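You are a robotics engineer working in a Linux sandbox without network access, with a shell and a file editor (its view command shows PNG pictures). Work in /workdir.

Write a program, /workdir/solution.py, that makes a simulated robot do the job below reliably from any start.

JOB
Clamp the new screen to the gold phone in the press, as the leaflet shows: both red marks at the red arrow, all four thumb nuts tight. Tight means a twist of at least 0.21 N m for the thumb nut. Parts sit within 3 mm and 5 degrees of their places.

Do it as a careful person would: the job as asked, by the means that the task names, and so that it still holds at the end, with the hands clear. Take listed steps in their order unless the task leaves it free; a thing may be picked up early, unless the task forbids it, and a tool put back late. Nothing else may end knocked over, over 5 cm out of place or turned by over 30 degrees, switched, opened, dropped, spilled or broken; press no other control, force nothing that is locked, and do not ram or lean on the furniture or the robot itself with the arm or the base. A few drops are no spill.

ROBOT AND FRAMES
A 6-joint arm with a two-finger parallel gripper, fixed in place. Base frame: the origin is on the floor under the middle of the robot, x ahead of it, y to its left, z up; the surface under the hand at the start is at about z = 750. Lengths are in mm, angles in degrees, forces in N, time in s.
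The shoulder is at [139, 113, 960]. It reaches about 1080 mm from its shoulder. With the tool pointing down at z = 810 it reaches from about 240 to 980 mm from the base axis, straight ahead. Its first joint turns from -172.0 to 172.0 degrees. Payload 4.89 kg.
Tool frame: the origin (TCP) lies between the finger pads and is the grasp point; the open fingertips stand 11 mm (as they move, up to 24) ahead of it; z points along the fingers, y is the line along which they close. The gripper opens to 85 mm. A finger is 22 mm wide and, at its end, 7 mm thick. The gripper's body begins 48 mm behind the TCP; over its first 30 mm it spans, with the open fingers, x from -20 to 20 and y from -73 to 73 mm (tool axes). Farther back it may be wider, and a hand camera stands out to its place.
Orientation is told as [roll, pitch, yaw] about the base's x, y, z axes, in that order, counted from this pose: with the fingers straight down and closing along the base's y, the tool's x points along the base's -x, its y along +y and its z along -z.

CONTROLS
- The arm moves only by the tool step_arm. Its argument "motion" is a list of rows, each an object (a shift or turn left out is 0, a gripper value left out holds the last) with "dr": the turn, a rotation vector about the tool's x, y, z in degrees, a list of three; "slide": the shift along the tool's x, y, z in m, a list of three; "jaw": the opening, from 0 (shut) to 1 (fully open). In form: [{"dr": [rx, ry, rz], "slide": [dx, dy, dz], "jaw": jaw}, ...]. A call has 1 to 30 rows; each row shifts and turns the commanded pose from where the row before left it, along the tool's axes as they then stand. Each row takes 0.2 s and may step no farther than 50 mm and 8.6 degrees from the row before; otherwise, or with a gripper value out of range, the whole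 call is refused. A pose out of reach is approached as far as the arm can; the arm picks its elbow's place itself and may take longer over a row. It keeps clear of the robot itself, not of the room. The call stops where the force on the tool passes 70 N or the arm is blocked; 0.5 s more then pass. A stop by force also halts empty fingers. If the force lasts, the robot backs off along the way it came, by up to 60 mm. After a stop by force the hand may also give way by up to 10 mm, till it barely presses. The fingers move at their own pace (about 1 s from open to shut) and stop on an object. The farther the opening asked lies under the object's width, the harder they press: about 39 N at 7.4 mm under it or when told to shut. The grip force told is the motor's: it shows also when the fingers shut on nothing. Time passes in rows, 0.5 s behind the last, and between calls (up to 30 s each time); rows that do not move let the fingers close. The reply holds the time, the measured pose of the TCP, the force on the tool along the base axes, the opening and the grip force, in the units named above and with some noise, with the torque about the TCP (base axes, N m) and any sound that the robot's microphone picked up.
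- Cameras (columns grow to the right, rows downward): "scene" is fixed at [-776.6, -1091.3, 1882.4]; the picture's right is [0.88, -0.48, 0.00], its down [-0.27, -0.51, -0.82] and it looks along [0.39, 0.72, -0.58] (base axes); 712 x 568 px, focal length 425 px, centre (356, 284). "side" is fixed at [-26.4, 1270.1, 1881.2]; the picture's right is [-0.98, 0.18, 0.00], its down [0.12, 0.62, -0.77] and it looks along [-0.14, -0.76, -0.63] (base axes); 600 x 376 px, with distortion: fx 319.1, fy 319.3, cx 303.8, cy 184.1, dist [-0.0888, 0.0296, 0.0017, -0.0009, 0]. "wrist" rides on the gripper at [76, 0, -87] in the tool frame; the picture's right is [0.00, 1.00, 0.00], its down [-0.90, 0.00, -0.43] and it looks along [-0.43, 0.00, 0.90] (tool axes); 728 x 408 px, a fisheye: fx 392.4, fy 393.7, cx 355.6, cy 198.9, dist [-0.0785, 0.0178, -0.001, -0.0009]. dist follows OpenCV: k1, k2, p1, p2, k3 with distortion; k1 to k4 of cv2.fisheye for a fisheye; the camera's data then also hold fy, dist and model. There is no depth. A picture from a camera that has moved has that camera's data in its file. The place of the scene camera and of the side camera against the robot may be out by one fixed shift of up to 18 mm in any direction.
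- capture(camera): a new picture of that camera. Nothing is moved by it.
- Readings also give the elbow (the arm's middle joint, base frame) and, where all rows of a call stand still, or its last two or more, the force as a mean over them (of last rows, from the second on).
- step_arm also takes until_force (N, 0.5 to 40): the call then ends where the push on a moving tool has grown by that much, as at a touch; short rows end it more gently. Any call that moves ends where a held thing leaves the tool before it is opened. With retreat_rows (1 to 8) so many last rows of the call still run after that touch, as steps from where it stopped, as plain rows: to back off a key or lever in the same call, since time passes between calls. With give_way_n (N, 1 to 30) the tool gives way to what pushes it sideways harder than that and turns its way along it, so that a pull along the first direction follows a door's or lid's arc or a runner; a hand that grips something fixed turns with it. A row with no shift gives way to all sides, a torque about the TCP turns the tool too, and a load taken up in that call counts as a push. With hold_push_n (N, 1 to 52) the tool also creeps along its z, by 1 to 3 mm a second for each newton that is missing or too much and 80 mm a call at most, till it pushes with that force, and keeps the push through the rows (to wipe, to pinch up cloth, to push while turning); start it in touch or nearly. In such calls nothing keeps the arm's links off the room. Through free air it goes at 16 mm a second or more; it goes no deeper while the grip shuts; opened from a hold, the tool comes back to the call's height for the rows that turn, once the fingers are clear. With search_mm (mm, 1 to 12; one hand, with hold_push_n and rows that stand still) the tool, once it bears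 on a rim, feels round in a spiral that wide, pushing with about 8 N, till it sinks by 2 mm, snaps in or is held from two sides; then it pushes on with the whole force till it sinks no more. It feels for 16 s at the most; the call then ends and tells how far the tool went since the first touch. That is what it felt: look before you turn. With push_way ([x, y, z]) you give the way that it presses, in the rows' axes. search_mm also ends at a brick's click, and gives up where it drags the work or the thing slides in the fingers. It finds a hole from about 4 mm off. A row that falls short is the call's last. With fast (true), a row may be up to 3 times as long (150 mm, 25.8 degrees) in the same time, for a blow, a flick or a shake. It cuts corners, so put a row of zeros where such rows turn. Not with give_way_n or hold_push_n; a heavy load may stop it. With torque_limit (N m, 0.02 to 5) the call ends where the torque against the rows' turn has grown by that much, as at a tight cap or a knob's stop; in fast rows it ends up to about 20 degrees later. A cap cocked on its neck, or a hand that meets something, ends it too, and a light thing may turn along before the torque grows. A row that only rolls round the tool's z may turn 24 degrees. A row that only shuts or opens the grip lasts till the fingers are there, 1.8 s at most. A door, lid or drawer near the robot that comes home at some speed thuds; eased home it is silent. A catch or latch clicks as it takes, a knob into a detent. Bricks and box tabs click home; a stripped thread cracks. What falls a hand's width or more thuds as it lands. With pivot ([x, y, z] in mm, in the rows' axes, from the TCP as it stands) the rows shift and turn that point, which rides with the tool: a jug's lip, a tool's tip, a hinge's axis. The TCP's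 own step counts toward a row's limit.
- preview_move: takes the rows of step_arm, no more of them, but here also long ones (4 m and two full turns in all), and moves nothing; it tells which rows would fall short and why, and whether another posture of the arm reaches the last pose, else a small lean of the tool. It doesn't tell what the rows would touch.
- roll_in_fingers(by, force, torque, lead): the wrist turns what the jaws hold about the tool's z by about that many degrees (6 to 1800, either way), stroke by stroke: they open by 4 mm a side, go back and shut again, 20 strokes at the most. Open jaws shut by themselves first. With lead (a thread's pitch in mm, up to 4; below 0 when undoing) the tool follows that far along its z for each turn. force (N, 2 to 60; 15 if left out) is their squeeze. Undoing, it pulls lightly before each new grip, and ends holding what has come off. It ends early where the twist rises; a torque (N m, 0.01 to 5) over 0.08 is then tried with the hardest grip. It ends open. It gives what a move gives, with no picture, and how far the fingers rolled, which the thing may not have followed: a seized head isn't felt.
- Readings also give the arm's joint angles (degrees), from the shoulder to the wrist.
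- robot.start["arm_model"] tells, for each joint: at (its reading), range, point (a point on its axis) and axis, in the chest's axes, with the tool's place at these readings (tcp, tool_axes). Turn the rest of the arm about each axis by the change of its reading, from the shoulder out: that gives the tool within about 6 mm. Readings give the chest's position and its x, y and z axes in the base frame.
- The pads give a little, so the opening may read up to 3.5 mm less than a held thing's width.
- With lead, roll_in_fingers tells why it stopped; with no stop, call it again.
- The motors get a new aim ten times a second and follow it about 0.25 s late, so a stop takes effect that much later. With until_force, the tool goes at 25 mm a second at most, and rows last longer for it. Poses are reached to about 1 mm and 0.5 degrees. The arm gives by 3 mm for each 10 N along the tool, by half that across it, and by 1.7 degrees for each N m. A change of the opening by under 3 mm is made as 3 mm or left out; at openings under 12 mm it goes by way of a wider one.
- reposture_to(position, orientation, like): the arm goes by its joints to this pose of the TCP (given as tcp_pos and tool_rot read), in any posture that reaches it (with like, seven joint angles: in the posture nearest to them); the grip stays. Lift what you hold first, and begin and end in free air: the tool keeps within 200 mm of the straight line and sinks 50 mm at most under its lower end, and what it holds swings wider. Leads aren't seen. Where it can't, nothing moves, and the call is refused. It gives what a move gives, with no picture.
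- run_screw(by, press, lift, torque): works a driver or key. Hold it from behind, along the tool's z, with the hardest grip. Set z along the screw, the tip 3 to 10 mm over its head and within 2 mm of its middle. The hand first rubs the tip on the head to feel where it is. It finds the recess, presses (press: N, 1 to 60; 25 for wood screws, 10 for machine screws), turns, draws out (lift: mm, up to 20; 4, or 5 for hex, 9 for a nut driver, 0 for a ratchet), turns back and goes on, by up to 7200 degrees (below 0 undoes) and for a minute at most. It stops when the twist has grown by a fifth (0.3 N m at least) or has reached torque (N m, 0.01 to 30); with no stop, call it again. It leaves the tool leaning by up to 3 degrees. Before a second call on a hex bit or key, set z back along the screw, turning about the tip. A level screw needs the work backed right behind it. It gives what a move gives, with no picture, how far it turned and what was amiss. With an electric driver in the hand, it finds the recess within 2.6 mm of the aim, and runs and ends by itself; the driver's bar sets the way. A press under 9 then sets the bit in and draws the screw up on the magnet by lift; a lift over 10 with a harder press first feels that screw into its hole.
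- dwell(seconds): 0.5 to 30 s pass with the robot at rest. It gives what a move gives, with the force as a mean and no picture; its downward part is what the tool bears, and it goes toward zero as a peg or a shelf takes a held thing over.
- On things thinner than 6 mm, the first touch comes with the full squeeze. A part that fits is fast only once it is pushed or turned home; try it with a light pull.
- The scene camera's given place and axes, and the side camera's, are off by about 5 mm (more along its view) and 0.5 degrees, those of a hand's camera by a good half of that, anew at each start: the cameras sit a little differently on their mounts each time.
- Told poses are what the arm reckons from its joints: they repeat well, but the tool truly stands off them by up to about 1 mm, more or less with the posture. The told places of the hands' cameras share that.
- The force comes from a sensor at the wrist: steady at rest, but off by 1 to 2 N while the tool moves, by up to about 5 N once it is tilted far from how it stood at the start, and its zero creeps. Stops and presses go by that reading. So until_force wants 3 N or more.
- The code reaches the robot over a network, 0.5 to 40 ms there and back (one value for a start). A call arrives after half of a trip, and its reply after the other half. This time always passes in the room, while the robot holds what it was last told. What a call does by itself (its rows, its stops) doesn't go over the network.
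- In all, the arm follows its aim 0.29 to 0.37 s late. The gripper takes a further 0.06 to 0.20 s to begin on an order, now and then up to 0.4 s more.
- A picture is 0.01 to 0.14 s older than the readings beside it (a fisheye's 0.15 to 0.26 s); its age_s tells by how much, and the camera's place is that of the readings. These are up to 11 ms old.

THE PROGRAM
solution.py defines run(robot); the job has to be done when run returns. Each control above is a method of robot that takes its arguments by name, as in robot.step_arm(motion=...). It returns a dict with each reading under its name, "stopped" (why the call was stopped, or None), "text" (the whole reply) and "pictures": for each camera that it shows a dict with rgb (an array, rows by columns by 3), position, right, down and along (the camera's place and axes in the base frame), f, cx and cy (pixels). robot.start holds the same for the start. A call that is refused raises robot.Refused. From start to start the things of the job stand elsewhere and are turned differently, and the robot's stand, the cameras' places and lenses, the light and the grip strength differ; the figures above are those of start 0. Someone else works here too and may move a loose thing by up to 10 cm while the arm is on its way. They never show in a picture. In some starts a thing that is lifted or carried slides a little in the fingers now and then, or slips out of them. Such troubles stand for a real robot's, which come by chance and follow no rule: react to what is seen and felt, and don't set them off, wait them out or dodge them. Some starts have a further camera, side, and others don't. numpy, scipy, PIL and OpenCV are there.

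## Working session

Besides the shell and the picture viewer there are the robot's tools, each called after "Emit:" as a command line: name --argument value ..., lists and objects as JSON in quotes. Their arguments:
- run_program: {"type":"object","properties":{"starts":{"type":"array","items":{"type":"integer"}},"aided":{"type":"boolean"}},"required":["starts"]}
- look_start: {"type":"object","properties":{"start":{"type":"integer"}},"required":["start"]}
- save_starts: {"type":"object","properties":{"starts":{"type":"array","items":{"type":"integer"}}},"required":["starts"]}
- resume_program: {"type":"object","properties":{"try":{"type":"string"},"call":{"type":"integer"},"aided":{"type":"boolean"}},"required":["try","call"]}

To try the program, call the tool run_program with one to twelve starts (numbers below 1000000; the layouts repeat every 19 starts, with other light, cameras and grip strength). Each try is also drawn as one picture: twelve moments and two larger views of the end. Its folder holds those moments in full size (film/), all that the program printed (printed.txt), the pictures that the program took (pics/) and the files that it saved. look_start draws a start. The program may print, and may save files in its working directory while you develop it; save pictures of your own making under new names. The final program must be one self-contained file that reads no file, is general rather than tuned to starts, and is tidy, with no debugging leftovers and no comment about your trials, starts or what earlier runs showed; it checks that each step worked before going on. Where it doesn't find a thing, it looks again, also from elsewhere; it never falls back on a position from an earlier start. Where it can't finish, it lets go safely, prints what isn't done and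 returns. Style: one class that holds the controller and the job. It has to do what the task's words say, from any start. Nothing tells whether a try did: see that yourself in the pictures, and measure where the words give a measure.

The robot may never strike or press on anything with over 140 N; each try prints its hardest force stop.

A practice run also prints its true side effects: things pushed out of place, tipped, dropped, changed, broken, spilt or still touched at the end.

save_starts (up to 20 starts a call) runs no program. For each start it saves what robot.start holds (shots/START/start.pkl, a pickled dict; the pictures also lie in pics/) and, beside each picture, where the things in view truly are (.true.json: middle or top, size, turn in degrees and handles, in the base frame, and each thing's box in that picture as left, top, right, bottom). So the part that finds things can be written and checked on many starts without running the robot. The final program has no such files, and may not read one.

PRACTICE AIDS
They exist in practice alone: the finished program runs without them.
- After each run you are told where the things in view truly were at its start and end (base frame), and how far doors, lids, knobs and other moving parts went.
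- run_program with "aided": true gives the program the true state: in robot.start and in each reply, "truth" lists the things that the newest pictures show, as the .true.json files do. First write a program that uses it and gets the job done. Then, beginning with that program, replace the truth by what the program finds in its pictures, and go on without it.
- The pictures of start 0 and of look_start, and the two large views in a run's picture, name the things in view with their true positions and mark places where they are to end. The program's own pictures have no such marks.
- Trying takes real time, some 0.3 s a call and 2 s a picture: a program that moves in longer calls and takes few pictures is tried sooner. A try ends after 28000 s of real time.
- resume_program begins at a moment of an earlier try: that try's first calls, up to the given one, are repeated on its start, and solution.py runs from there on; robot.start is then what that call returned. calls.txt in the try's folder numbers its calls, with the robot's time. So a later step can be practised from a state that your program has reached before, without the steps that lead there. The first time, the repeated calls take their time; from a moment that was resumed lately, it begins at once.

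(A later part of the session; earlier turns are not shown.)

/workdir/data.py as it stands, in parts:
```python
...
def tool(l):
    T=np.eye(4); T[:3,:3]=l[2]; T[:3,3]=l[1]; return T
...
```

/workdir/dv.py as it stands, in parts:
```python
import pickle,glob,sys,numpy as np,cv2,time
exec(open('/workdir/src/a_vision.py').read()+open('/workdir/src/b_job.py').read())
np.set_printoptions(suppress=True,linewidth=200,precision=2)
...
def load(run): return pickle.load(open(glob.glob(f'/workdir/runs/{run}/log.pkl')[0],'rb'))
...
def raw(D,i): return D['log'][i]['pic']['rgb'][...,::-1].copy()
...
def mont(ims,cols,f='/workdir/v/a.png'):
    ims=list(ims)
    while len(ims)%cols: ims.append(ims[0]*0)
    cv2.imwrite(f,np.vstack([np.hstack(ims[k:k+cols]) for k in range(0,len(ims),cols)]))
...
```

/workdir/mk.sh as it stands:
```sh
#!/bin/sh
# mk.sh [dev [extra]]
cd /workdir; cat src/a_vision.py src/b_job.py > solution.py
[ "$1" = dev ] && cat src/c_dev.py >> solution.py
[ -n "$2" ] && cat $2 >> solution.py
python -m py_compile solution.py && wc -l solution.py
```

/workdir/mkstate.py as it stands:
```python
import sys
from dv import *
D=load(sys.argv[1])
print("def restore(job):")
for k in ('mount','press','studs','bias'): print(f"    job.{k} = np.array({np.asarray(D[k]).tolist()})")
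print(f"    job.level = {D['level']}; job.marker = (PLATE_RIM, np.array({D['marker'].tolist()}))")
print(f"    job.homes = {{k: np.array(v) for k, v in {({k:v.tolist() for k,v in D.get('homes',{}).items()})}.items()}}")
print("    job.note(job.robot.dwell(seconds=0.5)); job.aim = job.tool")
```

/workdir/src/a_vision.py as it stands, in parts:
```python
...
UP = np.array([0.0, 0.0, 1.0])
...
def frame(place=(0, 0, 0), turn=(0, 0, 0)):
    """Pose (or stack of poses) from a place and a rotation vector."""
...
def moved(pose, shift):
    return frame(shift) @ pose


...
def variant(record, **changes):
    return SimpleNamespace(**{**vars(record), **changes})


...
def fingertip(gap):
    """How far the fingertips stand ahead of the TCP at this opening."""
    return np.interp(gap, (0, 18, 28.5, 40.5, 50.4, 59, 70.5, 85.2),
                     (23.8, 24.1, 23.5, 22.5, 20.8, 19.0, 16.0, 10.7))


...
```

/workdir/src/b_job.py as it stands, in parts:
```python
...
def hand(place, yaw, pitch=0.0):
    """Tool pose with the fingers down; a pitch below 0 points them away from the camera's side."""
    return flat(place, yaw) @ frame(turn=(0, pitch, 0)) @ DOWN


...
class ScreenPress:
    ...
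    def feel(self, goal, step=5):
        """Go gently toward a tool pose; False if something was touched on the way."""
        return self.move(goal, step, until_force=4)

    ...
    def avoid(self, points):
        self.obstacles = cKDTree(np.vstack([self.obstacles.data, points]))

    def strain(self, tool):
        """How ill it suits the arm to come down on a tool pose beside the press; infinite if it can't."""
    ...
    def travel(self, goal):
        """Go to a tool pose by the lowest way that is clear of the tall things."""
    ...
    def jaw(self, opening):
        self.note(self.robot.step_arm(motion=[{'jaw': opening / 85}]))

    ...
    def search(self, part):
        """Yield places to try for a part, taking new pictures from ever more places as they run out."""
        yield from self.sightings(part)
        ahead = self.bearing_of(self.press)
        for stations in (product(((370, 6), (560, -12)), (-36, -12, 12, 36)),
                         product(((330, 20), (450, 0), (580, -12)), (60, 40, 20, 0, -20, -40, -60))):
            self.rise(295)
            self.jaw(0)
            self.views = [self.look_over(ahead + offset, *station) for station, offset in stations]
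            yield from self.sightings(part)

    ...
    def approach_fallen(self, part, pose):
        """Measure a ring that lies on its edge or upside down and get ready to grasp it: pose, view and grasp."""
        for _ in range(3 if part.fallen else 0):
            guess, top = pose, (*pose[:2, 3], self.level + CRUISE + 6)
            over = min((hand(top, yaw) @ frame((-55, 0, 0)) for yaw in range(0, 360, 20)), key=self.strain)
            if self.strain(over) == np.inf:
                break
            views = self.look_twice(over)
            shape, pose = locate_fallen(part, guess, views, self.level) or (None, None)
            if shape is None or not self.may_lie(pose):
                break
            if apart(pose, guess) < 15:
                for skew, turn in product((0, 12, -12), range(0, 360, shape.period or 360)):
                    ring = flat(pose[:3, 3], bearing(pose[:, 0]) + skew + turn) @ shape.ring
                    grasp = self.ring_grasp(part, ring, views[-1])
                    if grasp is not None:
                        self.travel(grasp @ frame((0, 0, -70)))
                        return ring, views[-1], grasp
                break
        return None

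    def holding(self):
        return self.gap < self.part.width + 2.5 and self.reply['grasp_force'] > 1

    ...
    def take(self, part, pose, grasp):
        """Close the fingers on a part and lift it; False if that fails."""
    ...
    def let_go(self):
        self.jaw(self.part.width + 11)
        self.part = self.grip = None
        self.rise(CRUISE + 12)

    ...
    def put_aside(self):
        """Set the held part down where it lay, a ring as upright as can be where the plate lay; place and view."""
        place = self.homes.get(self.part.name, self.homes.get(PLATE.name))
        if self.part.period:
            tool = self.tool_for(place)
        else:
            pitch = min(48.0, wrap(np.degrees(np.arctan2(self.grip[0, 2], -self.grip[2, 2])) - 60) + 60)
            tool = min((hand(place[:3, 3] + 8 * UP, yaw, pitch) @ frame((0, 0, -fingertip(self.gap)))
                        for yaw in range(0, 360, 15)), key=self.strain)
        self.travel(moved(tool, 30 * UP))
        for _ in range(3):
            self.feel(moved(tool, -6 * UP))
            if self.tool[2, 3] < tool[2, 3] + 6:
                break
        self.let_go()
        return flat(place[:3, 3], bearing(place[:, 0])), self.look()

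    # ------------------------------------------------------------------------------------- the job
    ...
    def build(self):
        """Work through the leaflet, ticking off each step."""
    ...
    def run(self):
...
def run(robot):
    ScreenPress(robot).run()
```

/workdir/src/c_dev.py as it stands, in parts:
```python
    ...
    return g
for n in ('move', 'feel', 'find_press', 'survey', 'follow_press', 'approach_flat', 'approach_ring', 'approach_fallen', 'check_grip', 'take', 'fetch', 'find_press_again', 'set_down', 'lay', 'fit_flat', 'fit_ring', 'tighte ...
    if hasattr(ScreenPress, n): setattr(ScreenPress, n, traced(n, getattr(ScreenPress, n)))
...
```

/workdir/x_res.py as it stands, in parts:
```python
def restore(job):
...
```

```bash
cd /workdir && grep "OFF\|push\|search\|set_down.*->\|ring_on\|aside" runs/047_start59/trace.txt | sed -e 's/^ *//' -e 's/time_s.*//' -e 's/; the commanded pose is now the measured one//' | cut -c1-230 | head -90
```

```text
OFF [-0.19 -0.67  0.  ]
push True T<541.9 -142.4 821.7 y58.6 t0.4> gap 18.1 TRUE[[542.0, -143.0] z[793.0, 805.0] y-73 t0]
set_down (P<541.5 -143.9 788.4 y58.6 t0.0>) -> True T<541.9 -142.4 821.7 y58.6 t0.4> F[-1.0, 0.5, 0.2]TRUE[[542.0, -143.0] z[793.0, 805.0] y-73 t0]
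ring_on (buffer 3) -> P<541.5 -142.8 791.6 y0.0 t0.0> 
OFF [-0.18 -0.68  0.  ]
push True T<541.8 -143.2 821.8 y58.8 t0.5> gap 18.1 TRUE[[542.0, -143.0] z[792.0, 804.0] y18 t0]
set_down (P<541.5 -143.6 788.4 y58.4 t0.0>) -> True T<541.8 -143.2 821.8 y58.8 t0.5> F[-0.9, 0.0, 0.1]TRUE[[542.0, -143.0] z[792.0, 804.0] y18 t0]
ring_on (buffer 3) -> P<542.0 -143.1 790.7 y0.0 t0.0> 
OFF [-0.03 -0.7   0.  ]
push False T<542.0 -143.7 828.2 y58.4 t0.4> gap 18.1 TRUE[[543.0, -144.0] z[799.0, 811.0] y109 t1]
search T<541.9 -143.3 819.8 y58.4 t0.4> F [-0.8, 0.5, 2.2] T 0.01 gap 18.1 15.2 stopped in row 3: it sank and bears again, or is held from two sides TRUE[[542.0, -144.0] z[791.0, 803.0] y109 t0] 
push True T<541.9 -143.3 819.8 y58.4 t0.4> gap 18.1 TRUE[[542.0, -144.0] z[791.0, 803.0] y109 t0]
set_down (P<541.5 -143.9 788.4 y58.4 t0.0>) -> True T<541.9 -143.3 819.8 y58.4 t0.4> F[-0.8, 0.2, 2.4]TRUE[[542.0, -144.0] z[791.0, 803.0] y109 t0]
ring_on (buffer 3) -> P<541.6 -143.8 791.1 y0.0 t0.0> 
OFF [-0.24  0.66  0.  ]
push False T<542.1 -140.9 840.6 y58.6 t0.1> gap 17.6 TRUE[[542.0, -141.0] z[811.0, 823.0] y-159 t1]
search T<542.1 -143.4 820.1 y58.6 t0.2> F [-0.8, 0.0, 2.3] T 0.01 gap 17.6 15.5 stopped in row 3: it sank and bears again, or is held from two sides TRUE[[542.0, -144.0] z[791.0, 803.0] y-159 t1] 
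push True T<542.0 -143.4 820.2 y58.6 t0.2> gap 17.6 TRUE[[542.0, -144.0] z[791.0, 803.0] y-159 t1]
set_down (P<541.4 -142.6 788.4 y58.5 t0.0>) -> True T<542.0 -143.4 820.2 y58.6 t0.2> F[-0.7, 0.0, 2.5]TRUE[[542.0, -144.0] z[791.0, 803.0] y-159 t1]
ring_on (buffer 3) -> P<541.9 -143.8 791.5 y0.0 t0.0> 
OFF [ 0.65 -0.26  0.  ]
push False T<543.0 -142.9 840.5 y58.5 t0.3> gap 17.6 TRUE[[543.0, -143.0] z[811.0, 823.0] y-68 t1]
search T<542.5 -142.8 829.0 y58.5 t0.3> F [-0.8, 0.3, 0.0] T 0.01 gap 17.6 15.2 stopped in row 3: it sank and bears again, or is held from two sides TRUE[[543.0, -143.0] z[799.0, 811.0] y-68 t0] 
push False T<542.4 -142.8 828.6 y58.5 t0.3> gap 17.6 TRUE[[543.0, -143.0] z[799.0, 811.0] y-68 t1]
search T<541.2 -143.2 820.2 y58.6 t0.3> F [0.2, 0.6, 1.3] T 0.0 gap 17.6 15.3 stopped in row 3: it sank and bears again, or is held from two sides TRUE[[542.0, -143.0] z[791.0, 803.0] y-67 t1] 
push True T<541.2 -143.2 820.3 y58.6 t0.3> gap 17.6 TRUE[[542.0, -143.0] z[791.0, 803.0] y-67 t1]
set_down (P<542.5 -143.6 788.4 y58.6 t0.0>) -> True T<541.2 -143.2 820.3 y58.6 t0.3> F[-0.2, 0.4, 1.8]TRUE[[542.0, -143.0] z[791.0, 803.0] y-67 t1]
ring_on (buffer 3) -> P<541.1 -143.4 791.2 y0.0 t0.0> 
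OFF [ 0.66 -0.23  0.  ]
push False T<543.1 -142.2 829.0 y58.4 t0.1> gap 17.6 TRUE[[543.0, -143.0] z[799.0, 811.0] y23 t0]
search T<541.8 -143.1 820.3 y58.4 t0.1> F [-0.5, 0.4, 2.4] T 0.02 gap 17.6 14.3 stopped in row 3: it sank and bears again, or is held from two sides TRUE[[542.0, -144.0] z[791.0, 803.0] y23 t0] 
push True T<541.8 -143.1 820.4 y58.4 t0.1> gap 17.6 TRUE[[542.0, -144.0] z[791.0, 803.0] y23 t0]
set_down (P<542.4 -143.8 788.4 y58.6 t0.0>) -> True T<541.8 -143.1 820.4 y58.4 t0.1> F[-0.4, 0.4, 2.5]TRUE[[542.0, -144.0] z[791.0, 803.0] y23 t0]
ring_on (buffer 3) -> P<541.3 -143.4 790.1 y0.0 t0.0> 
OFF [-0.46  0.53  0.  ]
push False T<541.6 -142.9 827.9 y58.8 t0.3> gap 17.6 TRUE[[542.0, -143.0] z[799.0, 811.0] y116 t0]
search T<541.3 -143.1 819.2 y58.8 t0.2> F [-0.7, 0.3, 2.3] T 0.02 gap 17.6 14.1 stopped in row 3: it sank and bears again, or is held from two sides TRUE[[542.0, -143.0] z[791.0, 803.0] y117 t0] 
push True T<541.3 -143.1 819.3 y58.8 t0.2> gap 17.6 TRUE[[542.0, -143.0] z[791.0, 803.0] y117 t0]
set_down (P<541.3 -142.6 788.4 y58.7 t0.0>) -> True T<541.3 -143.1 819.3 y58.8 t0.2> F[-0.8, 0.1, 2.4]TRUE[[542.0, -143.0] z[791.0, 803.0] y117 t0]
ring_on (buffer 3) -> P<541.4 -142.9 791.4 y0.0 t0.0> 
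OFF [-0.21  0.67  0.  ]
push False T<542.0 -142.1 826.3 y58.5 t0.1> gap 16.8 TRUE[[542.0, -143.0] z[796.0, 811.0] y-145 t7]
search T<542.1 -142.3 820.8 y58.5 t0.1> F [-0.8, -0.9, 2.3] T 0.01 gap 16.8 12.7 stopped in row 3: it sank and bears again, or is held from two sides TRUE[[542.0, -143.0] z[790.0, 805.0] y-145 t7] 
push True T<542.1 -142.2 820.9 y58.5 t0.1> gap 16.8 TRUE[[542.0, -143.0] z[790.0, 805.0] y-145 t7]
set_down (P<541.6 -142.4 788.4 y58.5 t0.0>) -> True T<542.1 -142.2 820.9 y58.5 t0.1> F[-1.0, -0.5, 2.4]TRUE[[542.0, -143.0] z[790.0, 805.0] y-145 t7]
ring_on (buffer 3) -> P<541.0 -143.5 791.6 y0.0 t0.0> 
OFF [-0.65  0.25  0.  ]
push False T<541.0 -143.1 828.9 y58.5 t0.5> gap 16.8 TRUE[[541.0, -143.0] z[799.0, 811.0] y-53 t0]
search T<542.7 -143.4 820.5 y58.6 t0.5> F [-1.0, 1.0, 2.6] T 0.01 gap 16.8 11.0 stopped in row 3: it sank and bears again, or is held from two sides TRUE[[543.0, -143.0] z[791.0, 803.0] y-53 t0] 
push True T<542.7 -143.4 820.5 y58.6 t0.5> gap 16.8 TRUE[[543.0, -143.0] z[791.0, 803.0] y-53 t0]
set_down (P<541.1 -142.9 788.4 y58.6 t0.0>) -> True T<542.7 -143.4 820.5 y58.6 t0.5> F[-1.3, 0.9, 2.6]TRUE[[543.0, -143.0] z[791.0, 803.0] y-53 t0]
ring_on (buffer 3) -> P<542.5 -143.2 790.5 y0.0 t0.0> 
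OFF [-0.5  -0.49  0.  ]
push False T<540.8 -143.7 828.3 y58.5 t0.1> gap 16.8 TRUE[[541.0, -143.0] z[799.0, 811.0] y37 t1]
search T<542.2 -143.0 817.6 y58.5 t0.2> F [-1.5, -0.8, 1.0] T 0.0 gap 16.8 11.4 stopped in row 3: it sank and bears again, or is held from two sides TRUE[[543.0, -143.0] z[789.0, 801.0] y36 t0] 
push True T<542.2 -143.0 817.8 y58.5 t0.3> gap 16.8 TRUE[[543.0, -143.0] z[789.0, 801.0] y36 t0]
set_down (P<541.2 -143.8 788.4 y58.5 t0.0>) -> True T<542.2 -143.0 817.8 y58.5 t0.3> F[-1.7, -0.3, 1.5]TRUE[[543.0, -143.0] z[789.0, 801.0] y36 t0]
ring_on (buffer 3) -> P<542.3 -142.8 788.9 y0.0 t0.0> 
OFF [ 0.51 -0.47  0.  ]
push True T<542.6 -143.3 822.5 y58.7 t0.4> gap 16.8 TRUE[[542.0, -143.0] z[792.0, 805.0] y127 t0]
set_down (P<542.2 -143.6 788.4 y58.4 t0.0>) -> True T<542.6 -143.3 822.5 y58.7 t0.4> F[-0.9, -0.6, -0.5]TRUE[[542.0, -143.0] z[792.0, 805.0] y127 t0]
ring_on (buffer 3) -> P<542.0 -143.3 788.8 y0.0 t0.0> 
OFF [0.67 0.2  0.  ]
push True T<542.2 -143.1 822.5 y58.5 t0.5> gap 16.4 TRUE[[543.0, -143.0] z[793.0, 805.0] y-144 t0]
set_down (P<542.2 -143.1 788.4 y58.5 t0.0>) -> True T<542.2 -143.1 822.5 y58.5 t0.5> F[-1.6, 0.3, -0.6]TRUE[[543.0, -143.0] z[793.0, 805.0] y-144 t0]
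ring_on (buffer 3) -> P<542.1 -142.9 789.0 y0.0 t0.0> 
> put_aside () t=847
put_aside () -> (P<342.0 -160.8 749.5 y48.5 t0.0> view71) 
```

```bash
cd /workdir && python - <<'E'
from dv import *
D=load('046_start52'); C=D['cloud']; m=(abs(C[:,1]+267)<80)&(C[:,2]>760)
for z in range(780,1020,30):
    k=m&(C[:,2]>=z)&(C[:,2]<z+30)
    if k.any(): print(z,np.percentile(C[k,0],[0,10,50]))
mont([((raw(D,i)/255.)**.7*255).astype(np.uint8) for i in (122,123)],2)
E
```

```text
780 [690. 714. 798.]
810 [690. 798. 816.]
840 [810. 816. 828.]
870 [822.  835.8 846. ]
900 [846. 858. 864.]
930 [864. 864. 870.]
```

View /workdir/v/a.png

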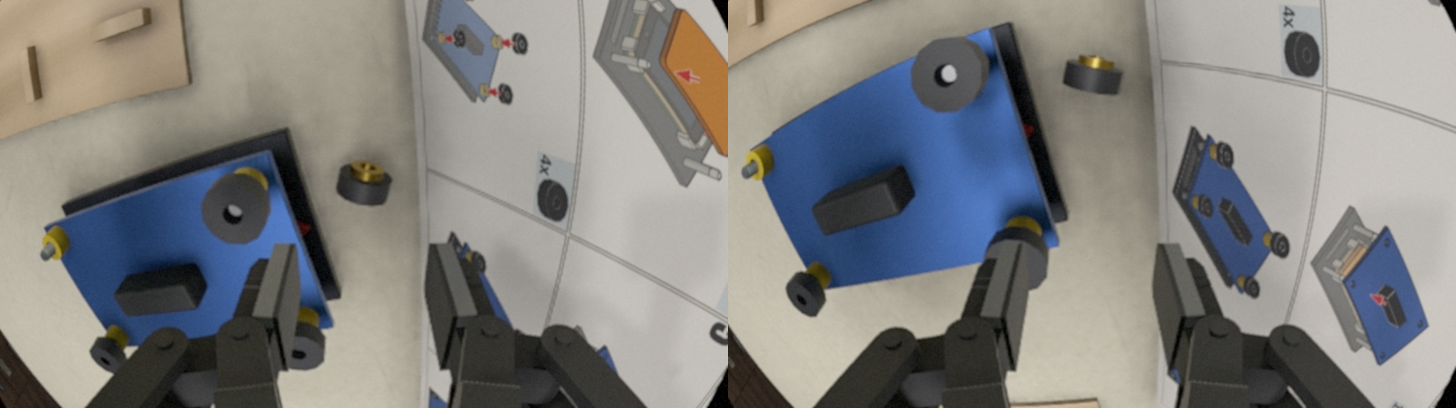

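```bash
cd /workdir && python - <<'E'
p='src/b_job.py'; s=open(p).read()
def rep(a,b):
    global s
    assert s.count(a)==1,(s.count(a),a); s=s.replace(a,b)
rep('''        for _ in range(3 if part.fallen else 0):''','''        for _ in range(4 if part.fallen else 0):''')
rep('''                    if grasp is not None:
                        self.travel(grasp @ frame((0, 0, -70)))
                        return ring, views[-1], grasp
                break
        return None
''','''                    if grasp is not None and not (shape.period and len(self.snags) == 2):
                        self.travel(grasp @ frame((0, 0, -70)))
                        return ring, views[-1], grasp
                if not shape.period or not self.take_by_faces(part, shape, pose):
                    break
                self.snags, (pose, _) = [], self.put_aside()
                self.jaw(part.opening)
        return None

    def take_by_faces(self, part, shape, pose):
        """Take up a ring that stands on its edge in a tight spot by its two faces; False if that fails."""
        width, _, height = shape.size
        grasp = min((pose @ hand((0, 0, height / 2), turn, pitch) @ frame((0, 0, 5 - fingertip(width)))
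                     for turn, pitch in product((90, -90), (0, -15, 15, -30, 30))), key=self.strain)
        if self.strain(grasp) == np.inf:
            return False
        self.jaw(width + 12)
        self.travel(grasp @ frame((0, 0, -70)))
        return self.take(variant(part, width=width, squeeze=width - 5), pose, grasp)
''')
open(p,'w').write(s)
E
sed -i "s/'approach_fallen', /'approach_fallen', 'take_by_faces', /" src/c_dev.py
cat > mkring.py <<'E'
# mkring.py run 'statement' -> x_res.py
import sys,subprocess
from dv import *
D=load(sys.argv[1])
s=subprocess.run(['python','mkstate.py',sys.argv[1]],capture_output=True,text=True).stdout
open('x_res.py','w').write(s+"    job.avoid(np.array(%s))\n" % D['cloud'].round().tolist()+"def build(self):\n    restore(self); %s\nScreenPress.build = build\n" % sys.argv[2])
E
python mkring.py 046_start52 'self.fit_ring(NUT, 3)'; ./mk.sh dev x_res.py; grep " 96[7-9]\.\| 970\." runs/046_start52/calls.txt
```

```text
1468 solution.py
680 967.9 s step_arm
681 968.9 s dwell
682 968.9 s capture
```

Emit:
resume_program --try "046_start52" --call 681 --aided true

```text
start 52: the program ran to its end; ended at 1158 s after 146 calls; force stops 0; side effects: none; picture: runs/048_start52/film.png
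truly, at the start (base frame, mm): press base middle [629.0, -296.0, 781.0], turned -87.0 degrees; gold phone body middle [508.0, -148.0, 770.0], turned -95.0 degrees; new screen middle [516.0, -58.0, 767.0], turned -95.0 degrees; orange foam pad middle [636.0, -115.0, 770.0], turned -5.0 degrees; blue pressure plate middle [401.0, -353.0, 764.0], turned -108.0 degrees; yellow buffer middle [778.0, -651.0, 756.0], turned 83.0 degrees; yellow buffer middle [356.0, -599.0, 756.0], turned -45.0 degrees; yellow buffer middle [638.0, -479.0, 756.0], turned -129.0 degrees; yellow buffer middle [663.0, -546.0, 762.0], turned -177.0 degrees; thumb nut middle [450.0, -558.0, 757.0], turned -37.0 degrees; thumb nut middle [573.0, -604.0, 763.0], turned -90.0 degrees; thumb nut middle [630.0, -604.0, 763.0], turned -90.0 degrees; thumb nut middle [698.0, -607.0, 764.0], turned -123.0 degrees; ribbed plywood board middle [559.0, -107.0, 758.0], turned -95.0 degrees; press leaflet middle [868.0, -339.0, 883.0], turned -94.0 degrees; pink cloth middle [495.0, 108.0, 772.0], its own corners [[453.0, 208.0, 751.0], [455.0, 122.0, 751.0], [557.0, 8.0, 751.0], [561.0, 138.0, 751.0]], 24% lying open
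truly, at the end (base frame, mm): press base middle [628.0, -295.0, 781.0], turned -86.0 degrees; gold phone body middle [627.0, -295.0, 770.0], turned -86.0 degrees; new screen middle [627.0, -295.0, 774.0], turned -86.0 degrees; orange foam pad middle [628.0, -295.0, 780.0], turned 94.0 degrees; blue pressure plate middle [628.0, -295.0, 797.0], turned -85.0 degrees; yellow buffer middle [553.0, -259.0, 795.0], turned 87.0 degrees; thumb nut middle [764.0, -279.0, 764.0], turned 0.0 degrees; thumb nut middle [696.0, -249.0, 809.0], turned 3.0 degrees; thumb nut middle [559.0, -341.0, 810.0], turned -151.0 degrees; thumb nut middle [702.0, -331.0, 810.0], turned -61.0 degrees; press leaflet middle [868.0, -339.0, 883.0], turned -94.0 degrees; ribbed plywood board middle [559.0, -107.0, 758.0], turned -95.0 degrees; plywood peg board middle [601.0, -577.0, 755.0], turned -90.0 degrees; rear camera middle [673.0, -695.0, 766.0], turned -92.0 degrees; shield can middle [617.0, -693.0, 764.0], turned -92.0 degrees; sim reader middle [561.0, -691.0, 765.0], turned -92.0 degrees
Stopped: no thumb nut could be found and taken up.
Not done: phone, screen, foam pad, pressure plate, buffers, thumb nuts, tightening.
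END t=1158 real=150 cpu=18
```

```bash
cd /workdir && grep -v "refine\|WATCH" runs/048_start52/trace.txt | sed -e 's/^ *//' -e 's/time_s.*//' | cut -c1-200 | head -60
```

```text
> fit_ring (thumb nut 3) t=970
> fetch (thumb nut ()) t=970
sightings (thumb nut) -> () 
sightings (thumb nut) -> () 
sightings (thumb nut) -> ((P<745.6 -266.8 752.5 y-111.0 t0.0> view25) (P<642.4 -294.6 788.5 y96.0 t0.0> view24)) 
> approach_ring (thumb nut P<745.6 -266.8 752.5 y-111.0 t0.0> view25) t=1083
ring_grasp  -> T<745.6 -266.8 782.1 y-1.0 t0.0> 
locate  -> None TRUE[[748.0, -267.0] z[745.0, 781.0] y69 t90] #29
approach_ring  -> None 
locate  -> (thumb nut P<747.3 -267.9 747.0 y-111.7 t1.9>) TRUE[[748.0, -267.0] z[745.0, 781.0] y69 t90] #31
ring_grasp  -> None 
ring_grasp  -> None 
ring_grasp  -> None 
feel (T<747.6 -266.8 779.7 y-21.7 t1.9>) -> True T<747.2 -266.8 779.4 y-21.7 t1.9> F[0.2, -0.4, 0.5]
check_grip  -> True gap 15.2 f25 grip [-0.42  0.   32.4 ] [ 0.   -0.14  0.  ] at P<748.2 -265.6 825.5 y-21.7 t1.8> TRUE[[748.0, -265.0] z[823.0, 860.0] y71 t89] #32
take  -> True 
take_by_faces (thumb nut thumb nut P<747.3 -267.9 747.0 y-111.7 t1.9>) -> True 
> put_aside () t=1112
move (T<748.7 -263.2 902.5 y-21.7 t1.8> 25) -> False T<749.0 -263.3 902.4 y-21.7 t1.8>stopped in row 2: the held thing left the tool; the commanded pose is now the measured one
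feel (T<401.1 -352.9 775.9 y-60.0 t0.1>) -> True T<401.0 -352.1 776.1 y-60.3 t0.1> F[0.6, -0.1, 0.0]TRUE[[559.0, -341.0] z[802.0, 817.0] y-61 t0]
put_aside () -> (P<401.1 -352.9 749.8 y161.5 t0.0> view33) 
locate  -> None TRUE[[559.0, -341.0] z[802.0, 817.0] y-61 t0] #35
approach_fallen (thumb nut P<745.6 -266.8 752.5 y-111.0 t0.0>) -> None 
> approach_ring (thumb nut P<642.4 -294.6 788.5 y96.0 t0.0> view24) t=1142
ring_grasp  -> T<642.4 -294.6 818.1 y-4.0 t0.0> 
locate  -> P<711.6 -338.8 788.5 y-0.0 t0.6> TRUE[[702.0, -331.0] z[802.0, 817.0] y29 t0] #36
ring_grasp  -> T<711.6 -338.8 818.1 y-40.0 t0.0> 
locate  -> P<708.0 -330.3 788.7 y0.1 t7.7> TRUE[[702.0, -331.0] z[802.0, 817.0] y29 t0] #37
locate  -> P<702.8 -331.3 801.3 y2.3 t2.1> TRUE[[702.0, -331.0] z[802.0, 817.0] y29 t0] #38
approach_ring  -> None 
locate  -> None TRUE[[702.0, -331.0] z[802.0, 817.0] y29 t0] #40
approach_fallen (thumb nut P<642.4 -294.6 788.5 y96.0 t0.0>) -> None 
```

```bash
cd /workdir && python - <<'E'
p='src/b_job.py'; s=open(p).read()
def rep(a,b):
    global s
    assert s.count(a)==1,(s.count(a),a); s=s.replace(a,b)
rep('''        for stations in (product(((370, 6), (560, -12)), (-36, -12, 12, 36)),
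                         product(((330, 20), (450, 0), (580, -12)), (60, 40, 20, 0, -20, -40, -60))):
''','''        for stations in 2 * [list(product(((370, 6), (560, -12)), (-36, -12, 12, 36))),
                             list(product(((330, 20), (450, 0), (580, -12)), (60, 40, 20, 0, -20, -40, -60)))]:
''')
rep('''        self.travel(moved(tool, 30 * UP))
        for _ in range(3):
            self.feel(moved(tool, -6 * UP))
            if self.tool[2, 3] < tool[2, 3] + 6:
                break
        self.let_go()
''','''        self.travel(moved(tool, 30 * UP))
        if not self.holding():
            place = frame((*self.tool[:2, 3], self.level))
        for _ in range(3):
            if self.holding() and self.tool[2, 3] > tool[2, 3] + 6:
                self.feel(moved(tool, -6 * UP))
        self.let_go()
''')
open(p,'w').write(s)
E
./mk.sh dev x_res.py
```

```text
1469 solution.py
```

Emit:
resume_program --try "046_start52" --call 681 --aided true

```text
start 52: the program ran to its end; ended at 1114 s after 118 calls; force stops 0; side effects: none; picture: runs/049_start52/film.png
truly, at the start (base frame, mm): press base middle [629.0, -296.0, 781.0], turned -87.0 degrees; gold phone body middle [508.0, -148.0, 770.0], turned -95.0 degrees; new screen middle [516.0, -58.0, 767.0], turned -95.0 degrees; orange foam pad middle [636.0, -115.0, 770.0], turned -5.0 degrees; blue pressure plate middle [401.0, -353.0, 764.0], turned -108.0 degrees; yellow buffer middle [778.0, -651.0, 756.0], turned 83.0 degrees; yellow buffer middle [356.0, -599.0, 756.0], turned -45.0 degrees; yellow buffer middle [638.0, -479.0, 756.0], turned -129.0 degrees; yellow buffer middle [663.0, -546.0, 762.0], turned -177.0 degrees; thumb nut middle [450.0, -558.0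, 757.0], turned -37.0 degrees; thumb nut middle [573.0, -604.0, 763.0], turned -90.0 degrees; thumb nut middle [630.0, -604.0, 763.0], turned -90.0 degrees; thumb nut middle [698.0, -607.0, 764.0], turned -123.0 degrees; ribbed plywood board middle [559.0, -107.0, 758.0], turned -95.0 degrees; press leaflet middle [868.0, -339.0, 883.0], turned -94.0 degrees; pink cloth middle [495.0, 108.0, 772.0], its own corners [[453.0, 208.0, 751.0], [455.0, 122.0, 751.0], [557.0, 8.0, 751.0], [561.0, 138.0, 751.0]], 24% lying open
truly, at the end (base frame, mm): press base middle [628.0, -295.0, 781.0], turned -86.0 degrees; blue pressure plate middle [628.0, -295.0, 797.0], turned -85.0 degrees; yellow buffer middle [696.0, -249.0, 795.0], turned -137.0 degrees; yellow buffer middle [702.0, -331.0, 795.0], turned 60.0 degrees; thumb nut middle [553.0, -259.0, 816.0], turned 87.0 degrees; thumb nut middle [697.0, -249.0, 809.0], turned 3.0 degrees; thumb nut middle [559.0, -341.0, 809.0], turned -160.0 degrees; thumb nut middle [702.0, -331.0, 810.0], turned -61.0 degrees; ribbed plywood board middle [559.0, -107.0, 758.0], turned -95.0 degrees; press leaflet middle [868.0, -339.0, 883.0], turned -94.0 degrees; plywood peg board middle [601.0, -577.0, 755.0], turned -90.0 degrees; pink cloth middle [495.0, 108.0, 772.0], its own corners [[453.0, 208.0, 751.0], [455.0, 122.0, 751.0], [557.0, 8.0, 751.0], [561.0, 138.0, 751.0]], 24% lying open; sim reader middle [561.0, -691.0, 765.0], turned -92.0 degrees; shield can middle [617.0, -693.0, 764.0], turned -92.0 degrees
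Not done: phone, screen, foam pad, pressure plate, buffers, thumb nuts, tightening.
END t=1114 real=135 cpu=8
```

```bash
cd /workdir && grep -v "refine\|WATCH\|ring_grasp" runs/049_start52/trace.txt | sed -e 's/^ *//' -e 's/time_s.*//' | cut -c1-170 | head -60
```

```text
> fit_ring (thumb nut 3) t=970
> fetch (thumb nut ()) t=970
sightings (thumb nut) -> () 
sightings (thumb nut) -> ((P<741.3 -270.4 752.5 y22.0 t0.0> view5)) 
> approach_ring (thumb nut P<741.3 -270.4 752.5 y22.0 t0.0> view5) t=1007
locate  -> None TRUE[[748.0, -267.0] z[745.0, 781.0] y69 t90] #8
approach_ring  -> None 
locate  -> (thumb nut P<747.0 -267.9 747.0 y-112.2 t2.5>) TRUE[[748.0, -267.0] z[745.0, 781.0] y69 t90] #10
feel (T<747.9 -266.8 779.7 y-22.2 t2.5>) -> True T<747.9 -267.0 779.5 y-22.3 t2.2> F[0.1, -0.1, 0.6]
check_grip  -> True gap 15.2 f25 grip [-0.02 -0.   32.46] [ 0.   -0.16  0.  ] at P<748.8 -264.9 824.7 y-22.3 t2.1> TRUE[[749.0, -264.0] z[822.0, 859.0] y73 t88] #11
take  -> True 
take_by_faces (thumb nut thumb nut P<747.0 -267.9 747.0 y-112.2 t2.5>) -> True 
> put_aside () t=1033
feel (T<401.1 -352.9 775.9 y-60.0 t0.2>) -> False T<401.4 -353.6 779.4 y-60.1 t0.1> F[0.6, 0.0, 0.6]TRUE[[401.0, -354.0] z[745.0, 781.0] y31 t90]
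put_aside () -> (P<401.1 -352.9 749.8 y161.5 t0.0> view12) 
locate  -> (thumb nut P<400.3 -352.9 750.4 y-149.7 t0.9>) TRUE[[401.0, -354.0] z[745.0, 781.0] y30 t90] #14
approach_fallen (thumb nut P<741.3 -270.4 752.5 y22.0 t0.0>) -> (P<406.3 -349.4 764.1 y-149.7 t90.0> view14 T<391.6 -358.0 781.1 y30.3 t30.0>) 
feel (T<391.6 -358.0 781.1 y30.3 t30.0>) -> True T<391.7 -358.3 780.7 y30.2 t30.1> F[0.4, 0.4, -1.0]
move (T<353.5 -379.9 857.5 y30.3 t29.9> 25) -> False T<353.9 -379.8 857.5 y30.2 t30.1>stopped in row 4: the held thing left the tool; the commanded pose is now the measur
check_grip  -> False gap 22.0 f0 grip [-6.6   0.   22.92] [  0.  -60.2   0. ] at T<368.9 -371.1 840.9 y29.9 t89.7> TRUE[[516.0, -346.0] z[750.0, 765.0] y-154 t0] #15
take  -> False 
> approach_ring (thumb nut P<406.3 -349.4 764.1 y-149.7 t90.0> view14) t=1071
locate  -> P<478.1 -338.8 789.6 y3.5 t21.4> TRUE[[516.0, -346.0] z[750.0, 765.0] y-154 t0] #16
locate  -> P<513.6 -345.9 752.5 y0.0 t6.0> TRUE[[516.0, -346.0] z[750.0, 765.0] y-154 t0] #17
locate  -> P<514.3 -345.6 752.5 y0.1 t2.3> TRUE[[516.0, -346.0] z[750.0, 765.0] y-154 t0] #18
locate  -> P<516.1 -346.2 749.4 y-0.0 t1.5> TRUE[[516.0, -346.0] z[750.0, 765.0] y-154 t0] #19
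approach_ring  -> (P<516.1 -346.2 749.4 y0.0 t0.0> view18 T<516.1 -346.2 779.0 y10.0 t0.0>) 
feel (T<516.1 -346.2 779.0 y10.0 t0.0>) -> True T<516.5 -346.6 779.3 y10.1 t0.3> F[0.7, -0.4, 0.7]
check_grip  -> True gap 26.7 f24 grip [ 0.33  0.   29.86] [0. 0. 0.] at P<515.9 -346.1 827.4 y10.1 t0.3> TRUE[[515.0, -346.0] z[828.0, 843.0] y-153 t0] #20
take  -> True 
> thread (3) t=1096
check_grip  -> True gap 26.7 f24 grip [ 0.33  0.   29.86] [0. 0. 0.] at P<600.8 -284.1 833.8 y-25.8 t0.5> TRUE[[600.0, -284.0] z[834.0, 850.0] y171 t0] #21
track (pressure plate P<627.2 -296.3 782.6 y4.2 t0.0> (view21)) -> P<628.2 -295.2 782.5 y4.5 t0.1> TRUE[[628.0, -295.0] z[783.0, 811.0] y5 t0] #21
follow_press  -> True P<626.1 -296.1 749.5 y4.0 t0.0>TRUE[[628.0, -295.0] z[750.0, 811.0] y4 t0]
find_stud (3) -> None 
> set_down (P<552.6 -259.1 808.2 y-25.7 t0.0>) t=1099
check_grip  -> True gap 26.7 f24 grip [ 0.33  0.   29.86] [0. 0. 0.] at P<552.8 -259.3 817.7 y-25.8 t0.0> TRUE[[552.0, -259.0] z[818.0, 833.0] y171 t0] #22
push False T<552.9 -259.6 838.0 y-25.8 t0.0> gap 26.0 TRUE[[553.0, -259.0] z[809.0, 824.0] y177 t0]
set_down (P<552.6 -259.1 808.2 y-25.7 t0.0>) -> True T<552.9 -259.6 838.0 y-25.8 t0.0> F[0.6, -0.1, 0.3]TRUE[[553.0, -259.0] z[809.0, 824.0] y177 t0]
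thread (3) -> True 
track (pressure plate P<627.2 -296.3 782.6 y4.2 t0.0> (view24)) -> P<628.3 -295.1 782.4 y4.5 t0.1> TRUE[[628.0, -295.0] z[783.0, 811.0] y5 t0] #24
follow_press  -> True P<626.1 -296.1 749.5 y4.0 t0.0>TRUE[[628.0, -295.0] z[750.0, 811.0] y4 t0]
ring_on (thumb nut 3) -> P<553.0 -259.2 809.0 y0.0 t0.0> 
```

```bash
cd /workdir && cp src/a_vision.py src/a_vision_v6.py && cp src/b_job.py src/b_job_v6.py && cat > sum.sh <<'E'
#!/bin/bash
# sum.sh run: events out of the ordinary for each start
for d in runs/$1_start*; do s=${d##*start}; echo "== $s: $(W=260 ./ev.sh $1_start$s | grep -v ': s[0-9]* take \(search \)*down $' | grep -v '^$\|^fit_nut (.) t=[0-9]*: $' | tr '\n' '|' | cut -c1-${2:-900})"; done
E
chmod +x sum.sh; ./mk.sh dev
```

```text
1457 solution.py
```

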